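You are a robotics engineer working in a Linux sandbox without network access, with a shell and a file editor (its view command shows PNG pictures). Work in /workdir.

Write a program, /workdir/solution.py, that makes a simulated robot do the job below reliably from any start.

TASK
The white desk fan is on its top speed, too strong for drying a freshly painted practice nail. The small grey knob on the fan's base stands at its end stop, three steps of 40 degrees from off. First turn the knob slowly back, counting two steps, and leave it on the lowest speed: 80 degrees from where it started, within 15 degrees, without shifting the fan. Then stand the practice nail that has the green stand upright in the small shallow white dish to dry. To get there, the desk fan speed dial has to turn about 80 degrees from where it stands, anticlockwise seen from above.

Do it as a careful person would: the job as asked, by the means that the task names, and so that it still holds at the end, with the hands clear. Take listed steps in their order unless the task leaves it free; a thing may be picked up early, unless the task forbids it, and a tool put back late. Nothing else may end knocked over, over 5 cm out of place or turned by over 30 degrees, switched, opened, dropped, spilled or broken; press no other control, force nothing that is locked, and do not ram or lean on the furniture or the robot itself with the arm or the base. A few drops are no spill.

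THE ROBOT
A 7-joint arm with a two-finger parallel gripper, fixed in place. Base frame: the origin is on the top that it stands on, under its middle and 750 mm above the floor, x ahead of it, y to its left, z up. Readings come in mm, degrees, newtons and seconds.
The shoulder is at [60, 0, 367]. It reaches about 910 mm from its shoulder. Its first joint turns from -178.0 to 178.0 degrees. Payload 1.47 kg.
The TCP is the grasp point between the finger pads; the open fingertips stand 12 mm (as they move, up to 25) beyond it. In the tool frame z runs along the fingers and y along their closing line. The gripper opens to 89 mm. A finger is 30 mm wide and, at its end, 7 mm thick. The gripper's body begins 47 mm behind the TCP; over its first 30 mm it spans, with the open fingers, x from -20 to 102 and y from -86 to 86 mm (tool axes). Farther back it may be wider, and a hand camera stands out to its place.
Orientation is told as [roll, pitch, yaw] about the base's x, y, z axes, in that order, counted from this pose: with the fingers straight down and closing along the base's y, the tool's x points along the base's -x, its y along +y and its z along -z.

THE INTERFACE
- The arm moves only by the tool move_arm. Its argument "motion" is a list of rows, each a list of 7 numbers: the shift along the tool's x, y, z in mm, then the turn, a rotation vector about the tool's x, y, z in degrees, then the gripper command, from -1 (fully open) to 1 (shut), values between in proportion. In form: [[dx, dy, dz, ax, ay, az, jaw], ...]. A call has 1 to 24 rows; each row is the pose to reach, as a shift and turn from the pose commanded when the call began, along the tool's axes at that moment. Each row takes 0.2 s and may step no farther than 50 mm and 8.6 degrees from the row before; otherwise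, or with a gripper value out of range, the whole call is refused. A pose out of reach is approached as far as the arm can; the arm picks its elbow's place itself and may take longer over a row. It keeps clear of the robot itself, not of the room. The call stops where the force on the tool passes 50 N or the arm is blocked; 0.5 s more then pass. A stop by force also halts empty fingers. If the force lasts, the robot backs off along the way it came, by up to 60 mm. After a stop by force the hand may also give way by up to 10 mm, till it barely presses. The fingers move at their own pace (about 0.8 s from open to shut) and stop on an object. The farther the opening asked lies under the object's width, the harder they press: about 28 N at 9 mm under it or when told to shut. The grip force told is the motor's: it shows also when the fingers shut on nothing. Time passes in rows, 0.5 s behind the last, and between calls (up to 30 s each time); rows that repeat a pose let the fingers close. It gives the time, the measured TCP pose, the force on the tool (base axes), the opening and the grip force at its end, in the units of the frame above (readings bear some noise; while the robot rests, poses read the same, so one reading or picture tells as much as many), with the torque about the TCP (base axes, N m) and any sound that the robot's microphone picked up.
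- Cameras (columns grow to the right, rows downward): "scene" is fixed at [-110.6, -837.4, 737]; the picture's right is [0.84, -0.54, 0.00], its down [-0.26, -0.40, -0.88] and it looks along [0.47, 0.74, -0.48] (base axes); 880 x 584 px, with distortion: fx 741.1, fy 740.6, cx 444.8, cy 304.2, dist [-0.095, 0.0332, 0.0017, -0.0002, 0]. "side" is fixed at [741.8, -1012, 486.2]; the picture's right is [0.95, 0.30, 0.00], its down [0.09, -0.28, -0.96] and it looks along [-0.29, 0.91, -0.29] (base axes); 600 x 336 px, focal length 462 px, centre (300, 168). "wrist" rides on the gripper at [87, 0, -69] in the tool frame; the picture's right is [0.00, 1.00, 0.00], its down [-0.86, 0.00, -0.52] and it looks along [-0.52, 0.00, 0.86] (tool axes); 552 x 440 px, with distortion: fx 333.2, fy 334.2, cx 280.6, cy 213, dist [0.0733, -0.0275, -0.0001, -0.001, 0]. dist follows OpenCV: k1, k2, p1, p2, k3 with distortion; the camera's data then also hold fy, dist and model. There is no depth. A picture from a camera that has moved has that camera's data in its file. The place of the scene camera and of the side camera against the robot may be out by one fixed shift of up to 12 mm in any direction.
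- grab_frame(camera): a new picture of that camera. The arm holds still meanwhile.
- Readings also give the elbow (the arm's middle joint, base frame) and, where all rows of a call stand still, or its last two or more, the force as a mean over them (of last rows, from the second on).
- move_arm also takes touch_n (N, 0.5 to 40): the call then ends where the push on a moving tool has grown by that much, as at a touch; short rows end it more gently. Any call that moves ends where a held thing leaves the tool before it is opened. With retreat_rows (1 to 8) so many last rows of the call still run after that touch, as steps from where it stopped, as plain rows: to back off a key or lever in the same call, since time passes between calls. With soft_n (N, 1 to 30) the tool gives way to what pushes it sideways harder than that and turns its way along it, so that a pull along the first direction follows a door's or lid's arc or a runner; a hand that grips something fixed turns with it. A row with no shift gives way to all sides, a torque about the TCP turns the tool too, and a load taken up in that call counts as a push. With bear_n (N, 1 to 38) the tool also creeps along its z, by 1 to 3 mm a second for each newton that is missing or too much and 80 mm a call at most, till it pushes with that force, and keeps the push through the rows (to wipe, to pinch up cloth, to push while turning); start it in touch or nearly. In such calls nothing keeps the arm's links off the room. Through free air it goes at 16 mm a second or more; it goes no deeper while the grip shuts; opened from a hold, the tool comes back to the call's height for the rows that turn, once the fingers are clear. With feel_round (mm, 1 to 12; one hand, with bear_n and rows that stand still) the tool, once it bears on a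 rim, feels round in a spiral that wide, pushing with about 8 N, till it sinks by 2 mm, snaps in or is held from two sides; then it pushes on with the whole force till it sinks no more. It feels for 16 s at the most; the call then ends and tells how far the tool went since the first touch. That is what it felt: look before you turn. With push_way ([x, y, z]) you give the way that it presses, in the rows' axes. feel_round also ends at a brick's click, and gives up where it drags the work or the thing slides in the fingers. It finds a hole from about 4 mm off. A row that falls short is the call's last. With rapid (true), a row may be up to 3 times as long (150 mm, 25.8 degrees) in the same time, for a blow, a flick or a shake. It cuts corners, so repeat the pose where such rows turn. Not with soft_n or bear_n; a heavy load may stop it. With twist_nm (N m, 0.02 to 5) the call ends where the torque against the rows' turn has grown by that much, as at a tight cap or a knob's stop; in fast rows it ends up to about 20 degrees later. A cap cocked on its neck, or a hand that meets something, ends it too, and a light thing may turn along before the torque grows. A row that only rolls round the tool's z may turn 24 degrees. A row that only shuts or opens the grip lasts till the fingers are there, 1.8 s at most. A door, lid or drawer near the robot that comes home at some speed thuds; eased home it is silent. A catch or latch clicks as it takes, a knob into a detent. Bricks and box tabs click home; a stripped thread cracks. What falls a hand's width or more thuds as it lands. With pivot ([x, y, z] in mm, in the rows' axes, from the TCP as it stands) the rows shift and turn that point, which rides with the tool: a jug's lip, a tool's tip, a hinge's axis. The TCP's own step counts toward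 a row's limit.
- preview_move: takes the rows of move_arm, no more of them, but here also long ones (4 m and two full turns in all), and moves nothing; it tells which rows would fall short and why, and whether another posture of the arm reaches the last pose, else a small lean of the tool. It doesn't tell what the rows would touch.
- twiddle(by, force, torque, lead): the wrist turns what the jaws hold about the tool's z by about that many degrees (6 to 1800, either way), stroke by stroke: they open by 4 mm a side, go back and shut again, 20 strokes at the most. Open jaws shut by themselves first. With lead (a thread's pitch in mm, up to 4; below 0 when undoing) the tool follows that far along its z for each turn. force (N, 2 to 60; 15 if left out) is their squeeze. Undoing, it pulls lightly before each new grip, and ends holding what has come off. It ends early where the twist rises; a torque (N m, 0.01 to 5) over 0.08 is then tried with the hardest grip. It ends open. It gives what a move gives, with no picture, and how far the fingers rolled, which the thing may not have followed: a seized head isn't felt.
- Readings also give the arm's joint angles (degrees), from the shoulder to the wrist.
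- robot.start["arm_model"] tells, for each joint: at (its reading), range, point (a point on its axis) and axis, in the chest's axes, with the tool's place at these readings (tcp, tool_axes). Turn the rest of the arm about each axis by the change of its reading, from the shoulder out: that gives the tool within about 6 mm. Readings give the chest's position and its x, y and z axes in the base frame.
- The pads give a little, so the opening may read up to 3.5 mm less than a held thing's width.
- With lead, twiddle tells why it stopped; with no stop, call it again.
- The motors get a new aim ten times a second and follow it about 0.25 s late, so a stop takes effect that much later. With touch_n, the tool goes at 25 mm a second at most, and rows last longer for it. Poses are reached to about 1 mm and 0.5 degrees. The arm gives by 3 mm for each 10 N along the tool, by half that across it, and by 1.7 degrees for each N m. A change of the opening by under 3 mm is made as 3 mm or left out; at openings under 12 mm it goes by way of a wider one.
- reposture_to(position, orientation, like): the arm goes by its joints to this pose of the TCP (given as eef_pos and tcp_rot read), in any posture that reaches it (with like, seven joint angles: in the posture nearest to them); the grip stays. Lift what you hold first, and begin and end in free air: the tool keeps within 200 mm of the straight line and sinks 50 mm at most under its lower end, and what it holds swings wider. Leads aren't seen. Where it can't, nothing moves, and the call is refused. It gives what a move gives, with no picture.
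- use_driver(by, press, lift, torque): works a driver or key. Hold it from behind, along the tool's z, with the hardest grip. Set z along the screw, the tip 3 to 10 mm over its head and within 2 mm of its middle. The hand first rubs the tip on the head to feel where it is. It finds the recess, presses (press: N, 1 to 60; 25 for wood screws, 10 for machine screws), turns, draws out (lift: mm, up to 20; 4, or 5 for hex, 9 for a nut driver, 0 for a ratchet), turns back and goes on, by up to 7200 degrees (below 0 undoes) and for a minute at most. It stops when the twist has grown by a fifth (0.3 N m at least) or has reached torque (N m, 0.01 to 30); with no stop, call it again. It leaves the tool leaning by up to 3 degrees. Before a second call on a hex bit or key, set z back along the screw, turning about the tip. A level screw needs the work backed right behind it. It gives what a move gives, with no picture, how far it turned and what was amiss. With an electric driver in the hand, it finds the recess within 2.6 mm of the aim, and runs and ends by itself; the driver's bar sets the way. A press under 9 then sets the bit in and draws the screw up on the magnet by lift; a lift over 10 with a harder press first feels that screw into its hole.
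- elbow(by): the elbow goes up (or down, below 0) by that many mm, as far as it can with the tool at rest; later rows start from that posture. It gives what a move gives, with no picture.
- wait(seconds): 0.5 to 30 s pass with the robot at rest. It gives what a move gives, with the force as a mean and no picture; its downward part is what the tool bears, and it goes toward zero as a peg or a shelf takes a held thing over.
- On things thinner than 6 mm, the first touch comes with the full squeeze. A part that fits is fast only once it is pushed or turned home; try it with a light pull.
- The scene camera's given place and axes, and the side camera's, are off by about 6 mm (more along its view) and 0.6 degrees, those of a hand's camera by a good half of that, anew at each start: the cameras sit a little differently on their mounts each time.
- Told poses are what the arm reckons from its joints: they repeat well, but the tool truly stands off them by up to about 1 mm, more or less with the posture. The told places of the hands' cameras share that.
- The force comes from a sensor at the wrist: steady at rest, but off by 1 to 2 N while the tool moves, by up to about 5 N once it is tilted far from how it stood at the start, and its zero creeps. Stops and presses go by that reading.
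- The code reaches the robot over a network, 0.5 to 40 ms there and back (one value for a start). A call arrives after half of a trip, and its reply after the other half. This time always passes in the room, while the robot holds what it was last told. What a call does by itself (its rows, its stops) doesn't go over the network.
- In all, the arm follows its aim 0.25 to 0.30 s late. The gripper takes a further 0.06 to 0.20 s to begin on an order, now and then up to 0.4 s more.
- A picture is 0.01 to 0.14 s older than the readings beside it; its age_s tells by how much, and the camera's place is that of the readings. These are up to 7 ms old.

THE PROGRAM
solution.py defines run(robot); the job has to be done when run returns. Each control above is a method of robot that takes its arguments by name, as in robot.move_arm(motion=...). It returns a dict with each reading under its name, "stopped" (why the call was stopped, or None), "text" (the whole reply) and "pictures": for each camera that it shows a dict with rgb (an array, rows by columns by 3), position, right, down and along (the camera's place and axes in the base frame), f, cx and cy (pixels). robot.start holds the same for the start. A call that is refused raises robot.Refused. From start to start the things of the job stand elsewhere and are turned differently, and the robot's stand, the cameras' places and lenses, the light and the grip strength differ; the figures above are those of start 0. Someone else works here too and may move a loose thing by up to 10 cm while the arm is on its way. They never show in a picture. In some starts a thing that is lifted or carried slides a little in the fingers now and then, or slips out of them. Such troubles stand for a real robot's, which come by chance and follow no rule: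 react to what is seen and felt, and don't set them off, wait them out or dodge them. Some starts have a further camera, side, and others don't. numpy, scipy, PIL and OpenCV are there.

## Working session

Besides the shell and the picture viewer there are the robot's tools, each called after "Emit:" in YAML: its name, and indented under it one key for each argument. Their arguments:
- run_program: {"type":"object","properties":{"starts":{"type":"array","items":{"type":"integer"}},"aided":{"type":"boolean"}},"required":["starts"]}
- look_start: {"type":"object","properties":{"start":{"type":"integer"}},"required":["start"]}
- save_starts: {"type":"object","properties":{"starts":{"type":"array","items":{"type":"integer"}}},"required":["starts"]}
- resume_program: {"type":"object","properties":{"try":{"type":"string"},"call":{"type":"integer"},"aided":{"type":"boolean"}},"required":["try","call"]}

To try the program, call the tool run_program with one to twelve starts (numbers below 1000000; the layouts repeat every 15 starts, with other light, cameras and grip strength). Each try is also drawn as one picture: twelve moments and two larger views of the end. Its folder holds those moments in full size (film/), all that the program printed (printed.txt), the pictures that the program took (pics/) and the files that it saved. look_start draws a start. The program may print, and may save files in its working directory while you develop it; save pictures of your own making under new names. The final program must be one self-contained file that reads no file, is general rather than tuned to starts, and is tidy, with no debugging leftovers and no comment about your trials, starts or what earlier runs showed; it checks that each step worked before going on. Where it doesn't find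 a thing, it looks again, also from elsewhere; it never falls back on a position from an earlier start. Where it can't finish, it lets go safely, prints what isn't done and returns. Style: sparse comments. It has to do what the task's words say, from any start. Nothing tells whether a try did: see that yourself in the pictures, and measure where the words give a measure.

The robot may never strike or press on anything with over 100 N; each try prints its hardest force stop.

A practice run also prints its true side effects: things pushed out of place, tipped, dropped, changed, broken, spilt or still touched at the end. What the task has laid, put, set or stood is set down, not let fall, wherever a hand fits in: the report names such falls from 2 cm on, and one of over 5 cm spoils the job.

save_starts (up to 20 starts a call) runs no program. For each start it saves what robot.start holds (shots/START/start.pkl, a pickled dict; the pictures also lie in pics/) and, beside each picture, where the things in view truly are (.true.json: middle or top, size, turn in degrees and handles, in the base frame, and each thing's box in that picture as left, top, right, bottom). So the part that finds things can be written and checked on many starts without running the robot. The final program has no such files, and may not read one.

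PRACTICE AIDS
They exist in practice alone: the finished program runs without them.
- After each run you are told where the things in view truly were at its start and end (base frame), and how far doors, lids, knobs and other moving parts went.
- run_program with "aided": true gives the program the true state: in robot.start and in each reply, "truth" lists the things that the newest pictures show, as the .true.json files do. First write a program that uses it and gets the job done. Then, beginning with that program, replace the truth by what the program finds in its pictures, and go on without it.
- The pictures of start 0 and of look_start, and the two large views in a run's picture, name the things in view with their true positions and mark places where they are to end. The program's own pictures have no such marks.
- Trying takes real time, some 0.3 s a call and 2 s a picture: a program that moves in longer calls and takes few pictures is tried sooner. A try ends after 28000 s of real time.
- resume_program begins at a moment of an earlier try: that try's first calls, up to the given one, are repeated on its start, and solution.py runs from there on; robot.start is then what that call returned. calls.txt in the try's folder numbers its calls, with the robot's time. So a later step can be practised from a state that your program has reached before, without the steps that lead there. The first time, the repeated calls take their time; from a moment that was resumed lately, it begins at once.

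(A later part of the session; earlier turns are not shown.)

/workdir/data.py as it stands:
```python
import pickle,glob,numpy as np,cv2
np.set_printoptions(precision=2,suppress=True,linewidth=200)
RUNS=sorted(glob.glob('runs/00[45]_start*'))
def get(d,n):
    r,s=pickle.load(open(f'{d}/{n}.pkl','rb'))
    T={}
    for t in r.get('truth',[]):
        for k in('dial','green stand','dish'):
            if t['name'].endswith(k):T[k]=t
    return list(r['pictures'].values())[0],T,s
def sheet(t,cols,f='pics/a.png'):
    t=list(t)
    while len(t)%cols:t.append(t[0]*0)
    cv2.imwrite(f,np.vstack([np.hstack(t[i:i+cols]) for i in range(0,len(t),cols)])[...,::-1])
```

View /workdir/pics/a.png

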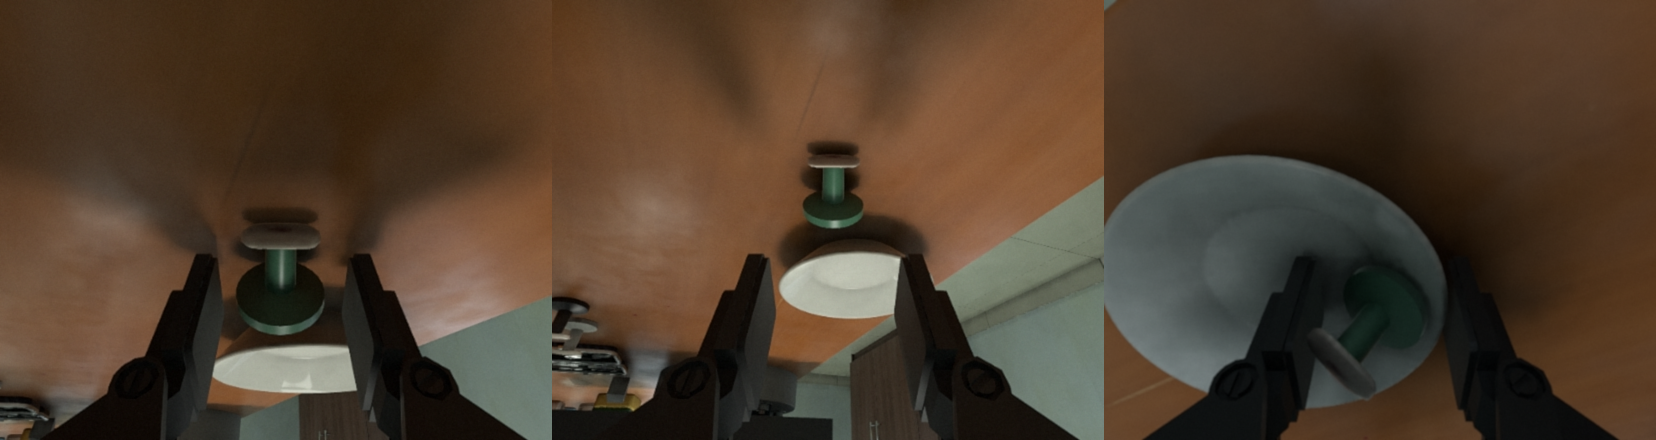

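```bash
cd /workdir && cat main.py
```

```text
"""Turn the desk fan down to its lowest speed, then stand the green practice nail in the white dish."""
from collections import namedtuple

import cv2
import numpy as np
from scipy.ndimage import map_coordinates
from scipy.optimize import least_squares
from scipy.spatial.transform import Rotation

# Lengths are in mm, angles in degrees, forces in N; the desk top is z = 0.
STEP, STEPS = 40.0, 2
KNOB_WIDTH, KNOB_SEAT = 31.5, 36.0
FOOT_RADIUS, FOOT_HEIGHT, KNOB_TO_FOOT = 105.5, 12.5, 66.6
DISH_RADIUS, DISH_FLAT, DISH_RIM, DISH_FLOOR = 55.0, 32.0, 24.0, 8.0
STAND_RADIUS, FALLEN_TILT = 16.0, 111.0

JAW_SPAN, FINGER_HALF = 89.0, 15.0
TIP_REACH = 25.0  # fingertips beyond the TCP when closed on the knob or the stand
KNOB_LEAN = 50.0  # keeps the hand clear of the fan's cage and the camera clear of the desk
GRIP_LEAN = 22.0  # for a fallen stand, which is then turned up by leaning the other way
WORK_YAW = 90.0
CARRY = 36.0  # the stand's height over the desk while it is carried
UP = np.array([0.0, 0.0, 1.0])

HUB = np.array([470.0, -40.0, 315.0])
HUB_POSTURE = [42, -23, -50, 130, -8, 66, 93]  # elbow high, wrist roll far from its limits
FAN_LOOKS = [(HUB, 85, 22), (HUB, 55, 25), (HUB + [-40, 80, 0], 45, 15), (HUB, 120, 22), (HUB, 90, 0)]
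DESK_LOOKS = [(HUB, 90, 0), (HUB + [-80, 140, -20], 90, 0), (HUB + [120, 20, -20], 90, 0), (HUB + [-110, -80, 0], 75, 0)]
STAND_LOOKS = np.array([[-45, -35, 130], [60, -35, 130], [0, 15, 130]], float)

MOUNT_SLACK = [3, 3, 6, 0.35, 0.35, 0.35]
CELL = 2.0
GRID = np.stack([*np.meshgrid(np.arange(100, 900, CELL), np.arange(-300, 540, CELL), indexing="ij")], -1)


class Failed(Exception):
    pass


# ---------------------------------------------------------------- geometry

def toward(angle):
    return np.array([np.cos(np.radians(angle)), np.sin(np.radians(angle)), 0.0])


def bearing(vector):
    return np.degrees(np.arctan2(vector[1], vector[0]))


def spin(angle):
    return Rotation.from_euler("z", angle, degrees=True).as_matrix()


def tool_axes(roll_pitch_yaw):
    return Rotation.from_euler("xyz", roll_pitch_yaw, degrees=True).as_matrix() @ np.diag([-1.0, 1.0, -1.0])


def attitude(yaw, lean=0.0):
    """Fingers down and leaning toward `yaw`, with the camera on the opposite side."""
    return tool_axes([0, -lean, yaw])


def at(point, z):
    return np.array([point[0], point[1], z], float)


def apart(a, b):
    return float(np.hypot(a[0] - b[0], a[1] - b[1]))


def ring(radius, z, count=48):
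    angles = np.linspace(0, 2 * np.pi, count, endpoint=False)
    return np.c_[radius * np.cos(angles), radius * np.sin(angles), np.full(count, float(z))]


def box(xs, ys, zs):
    return np.array([[x, y, z] for x in xs for y in ys for z in zs], float)


def placed(points, pose):
    """Model points at a pose of (x, y, turn), which may go on with (z, tilt toward that turn)."""
    x, y, turn, z, tilt = (*pose, 0.0, 0.0)[:5]
    return Rotation.from_euler("yz", [tilt, turn], degrees=True).apply(points) + [x, y, z]


# The knob's pose is (x, y, direction of its ridge); the heading points from it to the middle of the foot.
Fan = namedtuple("Fan", "knob heading")

# A shape is a list of convex parts and the picture channel that falls off across its outline.
Shape = namedtuple("Shape", "parts channel")
KNOB = Shape([np.vstack([ring(16, KNOB_SEAT), ring(15.1, 50)]), box((-15, 15), (-3.8, 3.8), (50, 61))], "dark")
FOOT = Shape([np.vstack([ring(FOOT_RADIUS, 0), ring(FOOT_RADIUS, FOOT_HEIGHT)])], "blue")
DISH = Shape([np.vstack([ring(DISH_RADIUS, DISH_RIM), ring(DISH_RADIUS - 1, DISH_RIM - 2)])], "blue")
DISC = Shape([np.vstack([ring(STAND_RADIUS, -2), ring(STAND_RADIUS, 2)])], "cool")
STAND = Shape(DISC.parts + [np.vstack([ring(5, 2, 16), ring(5, 26, 16)])], "cool")
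NAIL = ring(14, 28)


# ---------------------------------------------------------------- vision

class View:
    """A picture with its camera model and colour classes. `mount` corrects the camera's told pose."""

    def __init__(self, picture, mount=(0,) * 6):
        self.told_place = np.array(picture["position"], float)
        self.told_axes = np.array([picture["right"], picture["down"], picture["along"]], float)
        self.focal = np.array([picture["f"], picture.get("fy", picture["f"])])
        self.centre = np.array([picture["cx"], picture["cy"]])
        self.dist = np.array(picture.get("dist", np.zeros(5)), float)
        self.remount(mount)

        r, g, b = cv2.split(cv2.GaussianBlur(np.asarray(picture["rgb"], np.float32), (0, 0), 0.8) + 4)
        light, redness, blueness = (r + g + b) / 3, np.log(r / g), np.log(b / g)
        self.desk = (redness - blueness > 0.45) & (blueness < -0.15) & (redness > 0.15)
        level = np.median(light[self.desk]) if self.desk.any() else np.median(light)
        self.light, self.dark, self.blue, self.cool = light / level, -light / level, b / level, (g - r) / level
        self.lit = self.light > 0.55
        self.green = (redness < -0.2) & (blueness < 0.0) & (redness + blueness < -0.35) & (self.light > 0.2)
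        self.white = (np.abs(redness) < 0.2) & (np.abs(blueness + 0.05) < 0.22) & (self.light > 0.75)

    def remount(self, mount):
        self.place = self.told_place + np.dot(mount[:3], self.told_axes)
        self.axes = Rotation.from_rotvec(mount[3:], degrees=True).as_matrix() @ self.told_axes

    def project(self, points):
        local = (np.asarray(points, float) - self.place) @ self.axes.T
        x, y = np.moveaxis(np.clip(local[..., :2] / np.maximum(local[..., 2:], 1.0), -1.5, 1.5), -1, 0)
        k1, k2, p1, p2, k3 = self.dist
        s = x * x + y * y
        gain = 1 + s * (k1 + s * (k2 + s * k3))
        u = x * gain + 2 * p1 * x * y + p2 * (s + 2 * x * x)
        v = y * gain + 2 * p2 * x * y + p1 * (s + 2 * y * y)
        return np.stack([u, v], -1) * self.focal + self.centre

    def sample(self, image, points):
        return pixels(image, self.project(points))

    def plan(self, image, z):
        """The image as seen from straight above, for things at height z."""
        return self.sample(image, np.dstack([GRID, np.full(GRID.shape[:2], z)]))


def pixels(image, uv, outside=0.0):
    return map_coordinates(image.astype(np.float32), [uv[..., 1], uv[..., 0]], order=1, cval=outside)


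def outline(view, shape, pose):
    """Model points on the shape's silhouette, with their outward normals in the picture."""
    hulls = []
    for part in shape.parts:
        uv = view.project(placed(part, pose)).astype(np.float32)
        order = cv2.convexHull(uv, returnPoints=False).ravel()
        hulls.append((part[order], uv[order]))
    points, normals = [], []
    for corners, uv in hulls:
        side = np.roll(uv, -1, 0) - uv
        length = np.linalg.norm(side, axis=1) + 1e-6
        ends = np.cumsum(length)
        marks = (np.arange(80) + 0.5) / 80 * ends[-1]
        i = np.searchsorted(ends, marks)
        t = (1 - (ends[i] - marks) / length[i])[:, None]
        outer = [all(cv2.pointPolygonTest(other, tuple(map(float, q)), True) < -0.3 for _, other in hulls if other is not uv)
                 for q in uv[i] + t * side[i]]
        points.append((corners[i] + t * (np.roll(corners, -1, 0) - corners)[i])[outer])
        normals.append((side[i, ::-1] * [1, -1] / length[i, None])[outer])
    return np.vstack(points), np.vstack(normals)


def edges(view, shape, pose, reach):
    """For each outline point, the strongest edge within `reach` pixels and whether it is a clear one."""
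    points, normals = outline(view, shape, pose)
    uv = view.project(placed(points, pose))
    steps = np.arange(-reach - 1, reach + 1.1, 0.25)
    profile = pixels(getattr(view, shape.channel), uv[:, None] + steps[:, None] * normals[:, None], np.nan)
    fall = np.nan_to_num(profile[:, :-8] - profile[:, 8:])
    offset, strength = steps[4 + fall.argmax(1)], fall.max(1)
    clear = strength > max(0.04, 0.25 * np.percentile(strength, 75))
    return points, normals, uv + offset[:, None] * normals, offset, clear


def support(view, shape, pose, tolerance=2.0):
    """The share of the outline that lies within `tolerance` pixels of an edge."""
    *_, offset, clear = edges(view, shape, pose, 2 * tolerance + 1)
    return float(np.mean(clear & (np.abs(offset) <= tolerance)))


def fit_all(views, shapes, poses, reaches, calibrate=False):
    """Pull the shapes' outlines onto the edges; with `calibrate` the camera's mount is fitted as well."""
    count = np.size(poses)
    prior = np.r_[np.ravel(poses), np.zeros(6 if calibrate else 0)]
    slack = np.r_[np.full(count, 100.0), MOUNT_SLACK][:len(prior)]

    def split(state):
        return state[:count].reshape(len(shapes), -1), state[count:]

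    def residuals(trial, found):
        trial_poses, mount = split(trial)
        errors = [(trial - prior) / slack]
        for view, k, (points, normals, targets, _, clear) in found:
            if calibrate:
                view.remount(mount)
            error = ((view.project(placed(points, trial_poses[k])) - targets) * normals).sum(1)[clear]
            errors.append(0.6 * np.sign(error) * np.sqrt(np.log1p(error ** 2)))
        return np.concatenate(errors)

    state = prior
    for reach in reaches:
        found = [(view, k, edges(view, shapes[k], pose, reach)) for view in views for k, pose in enumerate(split(state)[0])]
        state = least_squares(residuals, state, args=(found,), max_nfev=25).x
        residuals(state, found)
    return split(state)


def fit(views, shape, pose, reaches):
    return fit_all(views, [shape], [pose], reaches)[0][0]


def white_rounds(view, shape, radius, z):
    """Centres of white round things of this shape, the best first."""
    span = np.arange(-radius - 16, radius + 17, CELL)
    r = np.hypot(*np.meshgrid(span, span))
    white, lit = view.plan(view.white, z), view.plan(view.lit, z)
    score = 0
    for kernel, sign in ((r < radius - 4, 1), ((r > radius + 5) & (r < radius + 16), -1)):
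        kernel = (kernel / kernel.sum()).astype(np.float32)
        seen = cv2.filter2D(lit, -1, kernel, borderType=cv2.BORDER_CONSTANT)
        share = cv2.filter2D(white, -1, kernel, borderType=cv2.BORDER_CONSTANT) / np.maximum(seen, 0.01)
        score = score + np.where(seen > 0.45, sign * share, -1)
    for _ in range(3):
        best = np.unravel_index(score.argmax(), score.shape)
        if score[best] < 0.5:
            return
        score[np.linalg.norm(GRID - GRID[best], axis=2) < radius] = 0
        pose = fit([view], shape, at(GRID[best], 0), (12, 6, 3))
        if support(view, shape, pose, 3.5) > 0.55:
            yield at(pose, 0)


def find_dish(view):
    return next(white_rounds(view, DISH, DISH_RADIUS, DISH_RIM), None)


def fit_knob(views, guess):
    """The knob's pose, trying its ridge all ways round."""
    poses = [fit(views, KNOB, at(guess, angle), (8, 4)) for angle in range(0, 180, 30)]
    return max(poses, key=lambda pose: sum(support(view, KNOB, pose, 1.0) for view in views))


def find_fan(view):
    for foot in white_rounds(view, FOOT, FOOT_RADIUS, FOOT_HEIGHT):
        angles = np.arange(-180, 180, 2)
        spots = np.array([foot - KNOB_TO_FOOT * toward(a) for a in angles])[:, None]
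        middle = view.sample(view.light, spots + np.vstack([ring(4, 46, 6), ring(10, 46, 12)])).mean(1)
        around = np.percentile(view.sample(view.light, spots + ring(29, KNOB_SEAT)), 25, axis=1)
        contrast = (around - middle) / np.maximum(around, 0.75)
        knob = fit_knob([view], spots[contrast.argmax(), 0])
        if contrast.max() > 0.2 and support(view, KNOB, knob, 1.5) > 0.7:
            return Fan(knob, bearing(foot - knob))
    return None


def green_spot(view):
    """The middle of the largest green patch on the desk that could be the stand."""
    green = cv2.morphologyEx((view.plan(view.green, 8) > 0.5).astype(np.uint8), cv2.MORPH_CLOSE, np.ones((7, 7), np.uint8))
    _, _, stats, middles = cv2.connectedComponentsWithStats(green)
    areas = stats[:, cv2.CC_STAT_AREA] * CELL ** 2
    spots = [at(GRID[0, 0] + CELL * middles[k, ::-1], 8) for k in np.argsort(-areas) if k and 100 < areas[k] < 3500]
    return next((spot for spot in spots if view.sample(view.desk, spot + ring(80, -8)).mean() > 0.2), None)


def green_overlap(view, pose):
    """How well the stand at this pose accounts for the green around it; the nail may hide some."""
    def drawn(*parts):
        mask = np.zeros(view.green.shape, np.uint8)
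        for part in parts:
            cv2.fillConvexPoly(mask, cv2.convexHull(view.project(part).round().astype(np.int32)), 1)
        return mask > 0

    stand = drawn(*[placed(part, pose) for part in STAND.parts])
    green = view.green & drawn(placed(box(*[(-35, 35)] * 3), pose))
    return (green & stand).sum() / max((green | (stand & ~drawn(placed(NAIL, pose)))).sum(), 50)


def fit_stand(views, spots):
    """The pose of the stand's disc, upright or fallen, from its green spot in each view; None if nothing fits."""
    rays = [(spot - view.place) / np.linalg.norm(spot - view.place) for view, spot in zip(views, spots)]
    across = [np.eye(3) - np.outer(ray, ray) for ray in rays]
    middle = np.linalg.solve(sum(across), sum(a @ spot for a, spot in zip(across, spots)))
    best, best_score = None, 0.0
    for shape, tilt, turns in ((DISC, 5, 4), (STAND, FALLEN_TILT, 8)):
        for turn in np.arange(turns) * 360 / turns:
            x, y, z = middle - placed(3 * UP, (0, 0, turn, 0, tilt))
            pose = fit(views, shape, (x, y, turn, z, tilt), (12, 7, 4, 2))
            axis = placed(UP, pose) - placed(0 * UP, pose)
            pose[2], pose[4] = bearing(axis), np.degrees(np.arccos(np.clip(axis[2], -1, 1)))
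            overlaps = [green_overlap(view, pose) for view in views]
            score = np.mean(overlaps) + 0.3 * np.mean([support(view, shape, pose, 1.0) for view in views])
            plausible = -6 < pose[3] < 45 and pose[3] + 28 * axis[2] > -6 and (shape is STAND or pose[4] < 50)
            if plausible and min(overlaps) > 0.45 and score > best_score:
                best, best_score = pose, score
    return best


# ---------------------------------------------------------------- motion

class Arm:
    """Keeps the commanded pose, so that moves can be given as a place, a yaw and a lean in the base frame."""

    def __init__(self, robot):
        self.robot, self.state = robot, robot.start
        self.jaw, self.yaw = -1.0, 0.0
        self.adopt_reading()

    def adopt_reading(self):
        _, pitch, yaw = self.state["tcp_rot"]
        self.place, self.axes = np.array(self.state["eef_pos"], float), tool_axes(self.state["tcp_rot"])
        self.yaw, self.lean = self.yaw + (yaw - self.yaw + 180) % 360 - 180, -pitch

    @property
    def tip(self):
        return self.place + TIP_REACH * self.axes[:, 2]

    @property
    def width(self):
        return self.state["width"]

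    def force(self):
        self.state = self.robot.wait(seconds=0.5)
        return np.array(self.state.get("mean force", self.state["ft_force"]), float)

    def follow(self, poses, **options):
        """Run through (place, yaw, lean) poses; False if something stopped the arm."""
        for i in range(0, len(poses), 24):
            part = poses[i:i + 24]
            rows = [[*(self.axes.T @ (place - self.place)).tolist(),
                     *Rotation.from_matrix(self.axes.T @ attitude(yaw, lean)).as_rotvec(degrees=True).tolist(), self.jaw]
                    for place, yaw, lean in part]
            self.state = self.robot.move_arm(motion=rows, **options)
            self.place, self.yaw, self.lean = part[-1]
            self.axes = attitude(self.yaw, self.lean)
            if self.state["stopped"]:
                self.adopt_reading()
                return False
        return True

    def line(self, tip, yaw=None, lean=None, pace=30.0):
        """Poses that take the fingertips straight to `tip`."""
        start = np.r_[self.tip, self.yaw, self.lean]
        change = np.r_[tip, self.yaw if yaw is None else yaw, self.lean if lean is None else lean] - start
        count = int(max(np.linalg.norm(change[:3]) / pace, np.linalg.norm(change[3:]) / 7)) + 1
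        steps = start + np.r_[np.arange(1, count + 1) / count, 1.0][:, None] * change
        return [(step[:3] - TIP_REACH * attitude(*step[3:])[:, 2], *step[3:]) for step in steps]

    def go(self, tip, yaw=None, lean=None, pace=30.0, **options):
        if not self.follow(self.line(tip, yaw, lean, pace), **options):
            raise Failed(f"the arm was {self.state['stopped']}")

    def feel(self, tip):
        """Creep toward `tip`; True if something is touched on the way."""
        return not self.follow(self.line(tip, pace=2.0), touch_n=3)

    def grip(self, opening):
        self.jaw = float(np.clip(1 - 2 * opening / JAW_SPAN, -1, 1))
        self.state = self.robot.move_arm(motion=[[0, 0, 0, 0, 0, 0, self.jaw]])

    def to_hub(self):
        """Swing to free air over the desk's middle and take up the working posture there."""
        if self.tip[1] > 100 and abs(self.lean) < 5:
            self.go(at(self.tip, max(self.tip[2], HUB[2] - 20)))
        self.go(HUB, self.yaw + bearing(HUB) - bearing(self.place), 0)
        self.state = self.robot.reposture_to(position=self.place.tolist(), orientation=[0, 0, WORK_YAW], like=HUB_POSTURE)
        self.yaw, self.axes = WORK_YAW, attitude(WORK_YAW)
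        if self.state["stopped"]:
            self.adopt_reading()
            raise Failed("the arm did not reach its working posture")


# ---------------------------------------------------------------- the job

class Job:
    def __init__(self, robot):
        self.robot, self.arm = robot, Arm(robot)
        self.mount = np.zeros(6)
        self.dish = None
        self.bare = np.zeros(GRID.shape[:2], bool)
        self.held_width = None

    def look(self, camera="wrist"):
        picture = self.robot.grab_frame(camera=camera)["pictures"][camera]
        return View(picture, self.mount) if camera == "wrist" else View(picture)

    def holds(self):
        return self.held_width is not None and abs(self.arm.width - self.held_width) < 3

    def let_go(self):
        """Set down what is held, open no wider than needed, and draw back."""
        arm = self.arm
        if self.holds():
            arm.feel(at(arm.tip, -6))
        self.held_width = None
        if arm.tip[2] < 90:
            arm.grip(max(arm.width, 41 if arm.lean < 40 else KNOB_WIDTH + 20))
            arm.follow(arm.line(arm.tip - 60 * arm.axes[:, 2], pace=10.0))
        arm.grip(JAW_SPAN)

    # ---- the fan

    def search_fan(self):
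        for camera in ("wrist", "scene"):
            for place, yaw, lean in FAN_LOOKS:
                self.arm.go(place, yaw, lean)
                fan = find_fan(self.look(camera))
                if fan is not None:
                    return fan
        raise Failed("the fan's knob was not found")

    def measure_fan(self, fan):
        """Knob and foot from three sides; their known sizes also calibrate the hand camera."""
        for _ in range(4):
            views = []
            for yaw in fan.heading + np.array([35, -35, 0]):
                self.arm.go(at(fan.knob - 110 * toward(yaw), 140), yaw, 12)
                views.append(self.look())
            seen = next(filter(None, map(find_fan, views[::-1])), None)
            if seen is None:
                fan = self.search_fan()
                continue
            guesses = [fit_knob(views, seen.knob), at(seen.knob + KNOB_TO_FOOT * toward(seen.heading), 0)]
            (knob, foot), mount = fit_all(views, [KNOB, FOOT], guesses, (8, 4, 2, 2), calibrate=True)
            if apart(knob, fan.knob) < 40 and min(support(view, KNOB, knob) for view in views) > 0.75:
                self.mount = mount
                return Fan(knob, bearing(foot - knob))
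            fan = seen
        raise Failed("the knob could not be measured")

    def turn_knob(self, fan, angle):
        """Grip the knob at a slant and carry the hand round the knob's own upright axis."""
        arm, seat = self.arm, at(fan.knob, KNOB_SEAT + 3)

        def tip(yaw, back=0.0):
            axes = attitude(yaw, KNOB_LEAN)
            return seat - FINGER_HALF * axes[:, 0] - back * axes[:, 2]

        yaw = fan.heading + 5 - angle / 2
        arm.grip(KNOB_WIDTH + 20)
        arm.go(tip(fan.heading, 90), fan.heading, KNOB_LEAN)
        arm.go(tip(yaw, 60), yaw)
        arm.go(tip(yaw), pace=6.0, touch_n=4)
        tare = arm.axes.T @ arm.force()
        arm.grip(KNOB_WIDTH - 16)
        if abs(arm.width - KNOB_WIDTH) > 2.5:
            raise Failed("the knob is not between the fingers")

        steps = max(1, round(abs(angle) / STEP))
        for _ in range(steps):
            for _ in range(4):
                # Yield to any sideways pull, so that the fan stays where it is.
                pull = at(arm.force() - arm.axes @ tare, 0)
                if np.linalg.norm(pull) > 1.5:
                    seat += np.clip(0.2 * pull, -1.5, 1.5)
                yaws = yaw + np.linspace(0, angle / steps / 4, 6)
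                if not arm.follow([(tip(y, TIP_REACH), y, KNOB_LEAN) for y in yaws], twist_nm=0.6):
                    raise Failed("the knob resists")
                yaw = yaws[-1]
            self.robot.wait(seconds=1.0)

    def slow_fan(self):
        self.arm.to_hub()
        fan = self.measure_fan(self.search_fan())
        left = STEP * STEPS
        goal = fan.knob[2] - fan.heading + left
        for _ in range(4):
            try:
                self.turn_knob(fan, left)
            except Failed as trouble:
                print(f"Looking at the knob again: {trouble}")
            self.let_go()
            fan = self.measure_fan(fan)
            # The ridge looks the same after half a turn.
            left = (goal - (fan.knob[2] - fan.heading) + 60) % 180 - 60
            if abs(left) < 8:
                return
        raise Failed(f"the knob is {abs(left):.0f} degrees off the lowest speed")

    # ---- the nail

    def watch(self):
        """A new picture, noting the dish and the bare desk in it."""
        view = self.look()
        dish = find_dish(view)
        if dish is not None:
            self.dish = dish
        self.bare |= view.plan(view.desk, 0) > 0.5
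        return view

    def search_desk(self):
        self.arm.to_hub()
        self.dish = spot = None
        self.bare[:] = False
        for place, yaw, lean in DESK_LOOKS:
            self.arm.go(place, yaw, lean)
            seen = green_spot(self.watch())
            spot = spot if seen is None else seen
            if spot is not None and self.dish is not None:
                return spot
        raise Failed("the dish was not found" if self.dish is None else "the green stand was not found")

    def measure_stand(self, spot):
        """The stand's pose from three pictures taken above it, starting at `spot`."""
        arm = self.arm
        for _ in range(5):
            if spot is None or self.dish is None or abs(arm.yaw - WORK_YAW) > 60:
                spot = self.search_desk()
            views, spots = [], []
            for offset in STAND_LOOKS:
                arm.go(at(spot, 0) + offset, WORK_YAW, 0)
                views.append(self.watch())
                spots.append(green_spot(views[-1]))
                if spots[-1] is None or apart(spots[-1], spot) > 30:
                    break
            else:
                stand = fit_stand(views, spots)
                if stand is not None:
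                    return stand
            spot = spots[-1]
        raise Failed("the green stand could not be made out")

    def free_yaw(self, stand, blocked):
        """The hand's direction that keeps the fingers, and then its body, over bare desk."""
        to_dish = np.linalg.norm(GRID - self.dish[:2], axis=2)
        taken = np.where(to_dish < DISH_RADIUS + 2, np.interp(to_dish, [30, 50], [0, 1]), ~self.bare)

        def cost(yaw):
            along, across = np.moveaxis((GRID - stand[:2]) @ spin(yaw)[:2, :2], -1, 0)
            fingers = (np.abs(along) < FINGER_HALF + 4) & (np.abs(np.abs(across) - 29) < 8)
            body = (along > -115) & (along < 55) & (np.abs(across) < 90)
            tried = sum(abs(yaw - other) < 25 for other in blocked)
            return 10 * taken[fingers].mean() + taken[body].mean() + abs(yaw - WORK_YAW) / 300 + 3 * tried

        return min((yaw for yaw in range(30, 211, 15) if yaw > bearing(stand) + 20), key=cost)

    def confirm(self, stand):
        view = self.look()
        if view.sample(view.green, placed(ring(11, 0), stand)).mean() < 0.35:
            raise Failed("the green stand is no longer where it was")

    def pick(self, stand, blocked):
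        """Take the stand by its disc, away from the wet paint. Returns how far it hangs below the fingertips."""
        arm, disc = self.arm, at(stand, stand[3])
        fallen, in_dish = stand[4] > 50, apart(stand, self.dish) < DISH_RADIUS
        if fallen:
            yaw = bearing(disc) + np.clip((stand[2] + 180 - bearing(disc) + 8) % 360 - 8, 5, 340)
            lean = GRIP_LEAN
        else:
            yaw, lean = self.free_yaw(stand, blocked), 0.0
        way = attitude(yaw, lean)[:, 2]
        arm.grip(2 * STAND_RADIUS + 14)
        arm.go(at(disc, arm.tip[2]), yaw)
        arm.go(disc - 58 * way, yaw, lean, touch_n=6)
        self.confirm(stand)
        if arm.follow(arm.line(disc - 10 * way, pace=8.0), touch_n=4):
            touched = arm.feel(disc + (5 if fallen else 10) * way)
        else:
            touched = True
        short = (disc - arm.tip) @ way
        if touched:
            arm.go(arm.tip - 2 * way)
        self.confirm(stand)
        if short > 1 and not (in_dish and short < 22):
            blocked.append(yaw)
            raise Failed("something is in the fingers' way")
        # Where the dish's slope keeps the fingers off the disc, they take the nail's edges instead.
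        arm.grip(20 if short < -1 else 6)
        if not 12 < arm.width < 36 or (short < -1 and arm.width < 26):
            raise Failed("the stand is not between the fingers")
        self.held_width = arm.width
        return arm.tip[2] - placed(DISC.parts[0], stand)[:, 2].min() if fallen or short > -1 else 0.0

    def carry(self, hang, righting):
        """Bring the nail to the dish's floor, passing just above the other things, and turn it up by `righting`."""
        arm, home, height = self.arm, self.arm.tip, CARRY + hang
        lean = arm.lean - righting
        # A leaning hand is kept to the robot's right, where the air is free.
        yaw = bearing(self.dish) + 270 if righting else max(arm.yaw, bearing(self.dish) + 20)
        for _ in range(4):
            goal = self.dish
            arm.go(at(arm.tip, height), lean=0, pace=8.0)
            arm.go(at(goal, height), yaw, pace=15.0)
            dish = find_dish(self.look())
            if dish is None:
                dish = find_dish(self.look("scene"))
            if dish is None or not self.holds():
                break
            self.dish = dish
            if apart(dish, goal) < 4:
                if righting:
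                    arm.go(arm.tip, lean=lean)
                arm.feel(at(goal, hang - 6))
                if arm.tip[2] < DISH_FLOOR + hang + 7 or not self.holds():
                    return
        if self.holds():
            arm.go(at(arm.tip, height), lean=0, pace=8.0)
            arm.go(at(home, height), pace=15.0)
        raise Failed("the nail did not get to the dish's floor")

    def dry_nail(self):
        spot, blocked = None, []
        for _ in range(10):
            stand = self.measure_stand(spot)
            if apart(stand, self.dish) < DISH_FLAT - STAND_RADIUS + 3 and stand[4] < 15:
                return
            try:
                righting = np.clip(stand[4] - 33, 0, GRIP_LEAN + 56) if stand[4] > 50 else 0.0
                self.carry(self.pick(stand, blocked), righting)
            except Failed as trouble:
                print(f"Looking for the nail again: {trouble}")
            spot = self.arm.tip
            self.let_go()
            self.arm.go(at(self.arm.tip, STAND_LOOKS[0][2]), lean=0)
        raise Failed("the nail could not be stood in the dish")


def run(robot):
    job = Job(robot)
    steps = [(job.slow_fan, "turning the fan down to its lowest speed"), (job.dry_nail, "standing the green nail in the dish")]
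    for k, (step, _) in enumerate(steps):
        try:
            step()
        except (Failed, robot.Refused) as trouble:
            job.let_go()
            print(f"Not done: {'; '.join(name for _, name in steps[k:])} ({trouble}).")
            return
    print("Done: the fan is on its lowest speed and the green nail stands in the dish.")
```

```bash
cd /workdir && cat dev.py drop2.py sm.sh t4.py; ls runs | tail -20
```

```text
# ---- development logging
import pickle as _pk
np.set_printoptions(precision=1,suppress=True,linewidth=200)
_L=[]
def _log(*a):
    _L.append(' '.join(map(str,a)));open('log.txt','w').write('\n'.join(_L)+'\n')
class _Proxy:
    def __init__(s,r): s._r=r;s.start=r.start;s.Refused=r.Refused;s.n=0
    def __getattr__(s,k):
        f=getattr(s._r,k)
        def g(**kw):
            r=f(**kw);s.n+=1
            if k=='grab_frame':
                _pk.dump(r,open(f'c{s.n}.pkl','wb'));_log(f'  #{s.n} pic',kw['camera'])
            else: _log(f'  #{s.n}',k[:4],len(kw.get('motion',[])),r['t'],r['eef_pos'],np.round(r['tcp_rot']).astype(int),'F',r.get('mean force',r['ft_force']),'w',r['width'],np.round(r['joint angles']).astype(int),r.get('heard',''),(r['stopped'] or '')[:70])
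            return r
        return g
def _wrap(c,n):
    f=getattr(c,n)
    def g(*a,**k):
        try: r=f(*a,**k)
        except Failed as e: _log(n,'FAILED',e);raise
        _log(n,'->',r,*( ['dish',a[0].dish] if n in('measure_stand','carry') else ['mount',a[0].mount] if n=='measure_fan' else []));return r
    setattr(c,n,g)
for _n in('search_fan','measure_fan','turn_knob','measure_stand','search_desk','free_yaw','pick','carry'):
    if hasattr(Job,_n): _wrap(Job,_n)
_run=run
def run(robot): _run(_Proxy(robot))

RMIN,RMAX,COUNT=22,62,7
def run(robot):
    robot=_Proxy(robot);job=Job(robot);arm=job.arm
    def truth():
        r=robot.grab_frame(camera='wrist');T={}
        for t in r['truth']:
            if t['name'].endswith('green stand'):T['n']=t
            if t['name'].endswith('dish'):T['d']=t
        return T
    ms=Job.measure_stand
    def measure(self,spot):
        st=ms(self,spot);T=truth();n=T['n']
        _log('  MEAS',robot.n,st,'err',placed(13.5*UP,st)-n['centre'],'tilt',n['tilt'],'r',round(apart(st,self.dish)),'dish',T.get('d',{}).get('centre'));return st
    Job.measure_stand=measure
    arm.to_hub();job.measure_fan(job.search_fan())
    rng=np.random.default_rng(int(abs(robot.start['eef_pos'][0]*10))+SEED)
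    spot=None
    for it in range(COUNT):
        for _ in range(3):
            st=job.measure_stand(spot)
            try: h=job.pick(st,[]);break
            except Failed:
                job.let_go();spot=None
        else: return
        r=rng.uniform(RMIN,RMAX);a=rng.uniform(0,180)
        try:
            arm.go(at(arm.tip,h+CARRY),pace=8.);arm.go(at(job.dish+r*toward(a),h+CARRY),pace=15.)
        except Failed: pass
        arm.grip(44);job.held_width=None;arm.force();job.let_go()
        _log('DROP',round(r),round(a))
        try: job.dry_nail()
        except Failed as e:
            job.let_go();_log('GAVE UP',e);return
        spot=job.dish
SEED=0
for d in "$@"; do echo "== $d"; grep -E 'DROP|FAILED|MEAS|GAVE' $d/log.txt | sed -E 's/  +/ /g; s/the green stand //' | awk '/DROP/{print; n=0; skip=0; next} {print}' | cut -c1-125; done
import pickle,sys,re,cv2,numpy as np
from data import sheet
t=[]
for a in sys.argv[1:]:
    d,n=a.split(':');r=pickle.load(open(f'runs/{d}/c{n}.pkl','rb'));im=list(r['pictures'].values())[0]['rgb']
    t.append(cv2.resize(im,(552,440)))
sheet(t,min(len(t),3))
006_start40
007_start31
007_start32
007_start33
007_start34
007_start35
007_start36
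007_start37
007_start38
007_start39
007_start41
007_start42
007_start43
008_start0
008_start11
008_start5
008_start9
009_start0
009_start2
009_start7
```

```bash
cd /workdir && bash sm.sh runs/009_*; cat runs/009_start0/printed.txt | head -30; ls runs/009_start0 | head -20; cat data.py
```

```text
== runs/009_start0
 MEAS 21 [377.2 120.9 82.2 3.1 0.2] err [ 1.2 -1.1 0.6] tilt 0 r 166 dish [443.0, -28.0, 12.0]
DROP 48 104
 MEAS 48 [428.2 -24. -79.3 24.3 113.7] err [ 0.5 -2.1 -0.1] tilt 111 r 17 dish [443.0, -28.0, 12.0]
 MEAS 78 [444. -37.2 35.4 12. 2.9] err [ 1.5 -0.8 1.5] tilt 0 r 8 dish [443.0, -28.0, 12.0]
 MEAS 85 [444.2 -37.1 72.5 11.5 6.3] err [1.6 0.3 1. ] tilt 0 r 7 dish [443.0, -28.0, 12.0]
DROP 29 65
 MEAS 112 [442.1 -16. 84.5 11.1 2.1] err [ 1.1 -0.5 0.6] tilt 0 r 14 dish [443.0, -28.0, 12.0]
 MEAS 119 [ 441.9 -15.9 -176.8 11.1 1. ] err [ 0.6 -0.9 0.6] tilt 0 r 14 dish [443.0, -28.0, 12.0]
DROP 50 20
 MEAS 146 [491.1 -12.1 83.1 27.4 0.6] err [ 1.1 -1. 0.9] tilt 0 r 51 dish [442.0, -28.0, 12.0]
 MEAS 170 [444. -29.9 59.3 11.2 2.6] err [ 1.4 -0.4 0.6] tilt 0 r 0 dish [442.0, -28.0, 12.0]
 MEAS 177 [443.8 -30.2 58.9 11.8 2.8] err [ 1.2 -0.6 1.3] tilt 0 r 1 dish [442.0, -28.0, 12.0]
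DROP 46 156
 MEAS 204 [432.8 -29.5 61.5 12.1 1.8] err [ 1. -1.1 1.6] tilt 0 r 11 dish [443.0, -28.0, 12.0]
 MEAS 211 [432.7 -29.2 86.8 11.2 4.5] err [ 0.8 -0.2 0.7] tilt 0 r 11 dish [443.0, -28.0, 12.0]
DROP 58 28
 MEAS 238 [516.2 15.1 21.4 14.8 111.7] err [ 1.9 -0.3 -1.2] tilt 111 r 88 dish [441.0, -30.0, 12.0]
pick FAILED is no longer where it was
 MEAS 260 [516.3 15. 21.3 15.2 111.5] err [ 2. -0.4 -0.7] tilt 111 r 88 dish [441.0, -30.0, 12.0]
pick FAILED is no longer where it was
 MEAS 282 [516.3 14.8 21.2 15.3 111.6] err [ 2. -0.7 -0.6] tilt 111 r 88 dish [441.0, -30.0, 12.0]
pick FAILED is no longer where it was
 MEAS 304 [516.3 14.8 21.3 15.5 111.7] err [ 2. -0.6 -0.5] tilt 111 r 88 dish [441.0, -30.0, 12.0]
pick FAILED is no longer where it was
 MEAS 326 [516.1 14.9 21.2 15.4 111.6] err [ 1.8 -0.6 -0.6] tilt 111 r 88 dish [441.0, -30.0, 12.0]
pick FAILED is no longer where it was
 MEAS 348 [516.3 14.6 21.3 15.8 111.5] err [ 2. -0.9 -0.1] tilt 111 r 88 dish [441.0, -30.0, 12.0]
 MEAS 377 [441.7 -46.2 61.8 11.3 3.7] err [ 1.1 -0.5 0.8] tilt 0 r 15 dish [441.0, -30.0, 12.0]
 MEAS 384 [441.8 -46.2 81.5 10.4 8.5] err [ 1.1 0.8 -0.2] tilt 0 r 15 dish [441.0, -30.0, 12.0]
DROP 49 139
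 MEAS 411 [402. -0.1 -97.9 26.5 0.3] err [ 1. -1.2 -0. ] tilt 0 r 51 dish [441.0, -30.0, 12.0]
 MEAS 435 [446.1 -32.6 60. 11.6 4.4] err [ 1.7 -0.8 1. ] tilt 0 r 4 dish [441.0, -30.0, 12.0]
 MEAS 442 [446.1 -32.5 98.4 11. 7. ] err [0.8 0.1 0.4] tilt 0 r 4 dish [441.0, -30.0, 12.0]
DROP 42 107
 MEAS 469 [434. -0.3 -55.5 18.1 16.3] err [2.1 0.5 2. ] tilt 27 r 32 dish [441.0, -30.0, 12.0]
 MEAS 500 [446.4 -39.6 33.4 12. 3.4] err [ 1.1 -1.1 1.5] tilt 0 r 1 dish [445.0, -37.0, 12.0]
== runs/009_start2
 MEAS 22 [452.7 185. -88.7 3.5 0.7] err [ 0.7 -0.2 1. ] tilt 0 r 364 dish [706.0, -74.0, 12.0]
DROP 32 171
 MEAS 50 [493.5 149.3 57.8 3.6 1.5] err [0.7 0.6 1.1] tilt 0 r 310 dish [706.0, -74.0, 12.0]
 MEAS 74 [708.6 -73.7 26.3 12.5 2.2] err [ 1. -0.5 2. ] tilt 0 r 2 dish [706.0, -74.0, 12.0]
 MEAS 81 [708.8 -73.4 24.9 12.3 2.5] err [ 1.4 -0.2 1.8] tilt 0 r 2 dish [706.0, -74.0, 12.0]
pick FAILED the stand is not between the fingers
 MEAS 104 [713.2 -74.5 25.5 12.7 2.2] err [ 1.7 -0.3 2.2] tilt 0 r 6 dish [706.0, -74.0, 12.0]
pick FAILED the stand is not between the fingers
 MEAS 127 [713.9 -76.3 85.6 12.9 5.8] err [1. 1. 2.4] tilt 0 r 6 dish [707.0, -74.0, 12.0]
DROP 59 122
 MEAS 154 [682.9 -27.7 67.6 26.8 0.2] err [0.9 0.4 0.3] tilt 0 r 53 dish [707.0, -74.0, 12.0]
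 MEAS 187 [707. -69.9 60.3 12.3 2.7] err [1.3 0.6 1.8] tilt 0 r 4 dish [708.0, -74.0, 12.0]
 MEAS 194 [707.1 -70.1 33.5 12.2 3. ] err [1.7 0.3 1.7] tilt 0 r 4 dish [708.0, -74.0, 12.0]
DROP 49 116
 MEAS 221 [704.6 -61.4 121.3 11.6 4.1] err [0.1 0.4 1.1] tilt 0 r 13 dish [707.0, -74.0, 12.0]
 MEAS 228 [704.8 -61.7 63.1 12.3 3.1] err [ 1.1 -0. 1.8] tilt 0 r 13 dish [707.0, -74.0, 12.0]
DROP 58 160
 MEAS 255 [625.6 -54.3 177.3 15.8 111.9] err [ 0.1 0.3 -0.2] tilt 111 r 85 dish [708.0, -73.0, 12.0]
 MEAS 285 [707.7 -92.5 119.4 12.4 5.9] err [-0. 0.7 1.8] tilt 0 r 19 dish [708.0, -73.0, 12.0]
 MEAS 292 [707.8 -92.2 122. 12. 6.9] err [-0.1 1.2 1.4] tilt 0 r 19 dish [708.0, -73.0, 12.0]
DROP 33 156
 MEAS 319 [697.5 -62.5 55.7 12.8 4.9] err [2.1 0.4 2.2] tilt 0 r 16 dish [708.0, -74.0, 12.0]
 MEAS 326 [697.3 -61.8 147.2 11. 2.4] err [0.8 0.5 0.5] tilt 0 r 16 dish [708.0, -74.0, 12.0]
DROP 31 159
 MEAS 353 [694.7 -66.4 63.1 12.1 4. ] err [1.1 0.5 1.6] tilt 0 r 15 dish [708.0, -73.0, 12.0]
 MEAS 360 [ 694.6 -66.6 -176.6 12.2 0.9] err [ 0.3 -0.6 1.7] tilt 0 r 15 dish [708.0, -73.0, 12.0]
DROP 49 4
 MEAS 387 [716.7 -70.8 33.6 12.8 2.5] err [ 1.2 -0.5 2.3] tilt 0 r 10 dish [706.0, -74.0, 12.0]
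== runs/009_start7
 MEAS 21 [369.7 102.8 82. 3.9 1.8] err [-0.3 -1.7 1.4] tilt 0 r 146 dish [301.0, -23.0, 12.0]
DROP 39 143
 MEAS 48 [274.1 -3.8 -15.7 16.6 31.3] err [ 1.8 0.3 -0.9] tilt 29 r 34 dish [301.0, -23.0, 12.0]
pick FAILED the stand is not between the fingers
 MEAS 67 [274.1 -6.8 -24.9 18.1 34. ] err [ 1. -1. 0.3] tilt 32 r 35 dish [302.0, -26.0, 12.0]
pick FAILED the stand is not between the fingers
 MEAS 86 [274. -13.5 -9. 19.7 25.8] err [-0.2 -0.4 2.9] tilt 33 r 35 dish [307.0, -24.0, 12.0]
 MEAS 113 [311.5 -22.3 65. 13.1 5.1] err [-0. -1.2 2.5] tilt 0 r 1 dish [312.0, -21.0, 12.0]
 MEAS 120 [311.6 -22.1 84.7 13. 4.3] err [-0.3 -1.1 2.5] tilt 0 r 1 dish [312.0, -21.0, 12.0]
DROP 26 48
 MEAS 147 [320.9 -10.2 118.1 12.4 4.7] err [-0.6 -1.2 1.9] tilt 0 r 16 dish [312.0, -21.0, 12.0]
 MEAS 154 [320.8 -10.3 26.4 13.1 2. ] err [ 0.2 -2.1 2.6] tilt 0 r 15 dish [312.0, -21.0, 12.0]
DROP 59 52
 MEAS 181 [384.4 54.7 45. 16.6 98.9] err [-0.2 -1.9 -0.5] tilt 98 r 106 dish [312.0, -20.0, 12.0]
 MEAS 210 [310.4 -33.4 115.9 13.1 5.1] err [-1.1 -1.3 2.5] tilt 0 r 11 dish [312.0, -20.0, 12.0]
 MEAS 217 [310.5 -33.1 34.8 12.9 1.7] err [-0.2 -1.9 2.4] tilt 0 r 11 dish [312.0, -20.0, 12.0]
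DROP 25 63
 MEAS 244 [322.5 -13.7 33.5 12.9 2.2] err [-0. -1.4 2.4] tilt 0 r 14 dish [313.0, -21.0, 12.0]
 MEAS 251 [322.6 -14. 176.1 13.3 0.9] err [-0.6 -1.9 2.8] tilt 0 r 13 dish [313.0, -21.0, 12.0]
DROP 56 162
Looking for the nail again: the green stand is no longer where it was
Looking for the nail again: the green stand is no longer where it was
Looking for the nail again: the green stand is no longer where it was
Looking for the nail again: the green stand is no longer where it was
Looking for the nail again: the green stand is no longer where it was
c10.pkl
c105.pkl
c107.pkl
c109.pkl
c111.pkl
c112.pkl
c114.pkl
c116.pkl
c118.pkl
c119.pkl
c123.pkl
c127.pkl
c139.pkl
c14.pkl
c141.pkl
c143.pkl
c145.pkl
c146.pkl
c150.pkl
c153.pkl
import pickle,glob,numpy as np,cv2
np.set_printoptions(precision=2,suppress=True,linewidth=200)
RUNS=sorted(glob.glob('runs/00[45]_start*'))
def get(d,n):
    r,s=pickle.load(open(f'{d}/{n}.pkl','rb'))
    T={}
    for t in r.get('truth',[]):
        for k in('dial','green stand','dish'):
            if t['name'].endswith(k):T[k]=t
    return list(r['pictures'].values())[0],T,s
def sheet(t,cols,f='pics/a.png'):
    t=list(t)
    while len(t)%cols:t.append(t[0]*0)
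    cv2.imwrite(f,np.vstack([np.hstack(t[i:i+cols]) for i in range(0,len(t),cols)])[...,::-1])
```

```bash
cd /workdir && ls shots | head -40; cat shots/0/pics/*scene*.true.json 2>/dev/null | head -c 5000 || true; find shots/0 -type f
```

```text
0
1
10
11
12
13
14
2
3
4
5
6
7
8
9
{"time_s": 0.0, "things": [{"name": "desk fan speed dial", "centre": [635.0, 303.0, 48.0], "handles": [[635.0, 303.0, 46.0]], "moves": "turns", "axis": [-0.01, 0.02, -1.0], "pivot": [635.0, 303.0, 36.0], "now": 120.0, "shut_open": [0.0, 120.0], "box": [446, 275, 462, 292]}, {"name": "practice nail on a green stand", "centre": [376.0, 122.0, 16.0], "size": [32.0, 32.0, 31.0], "yaw": -36.0, "tilt": 0, "foot_top_z": [0.0, 31.0], "box": [377, 368, 395, 390]}, {"name": "trinket dish", "centre": [443.0, -28.0, 12.0], "size": [110.0, 110.0, 24.0], "yaw": 47.0, "tilt": 0, "foot_top_z": [0.0, 24.0], "box": [433, 384, 501, 428]}]}shots/0/start.pkl
shots/0/pics/000_wrist.true.json
shots/0/pics/000_scene.png
shots/0/pics/000_side.true.json
shots/0/pics/000_wrist.json
shots/0/pics/000_scene.json
shots/0/pics/000_scene.true.json
shots/0/pics/000_wrist.png
shots/0/pics/000_side.json
shots/0/pics/000_side.png
```

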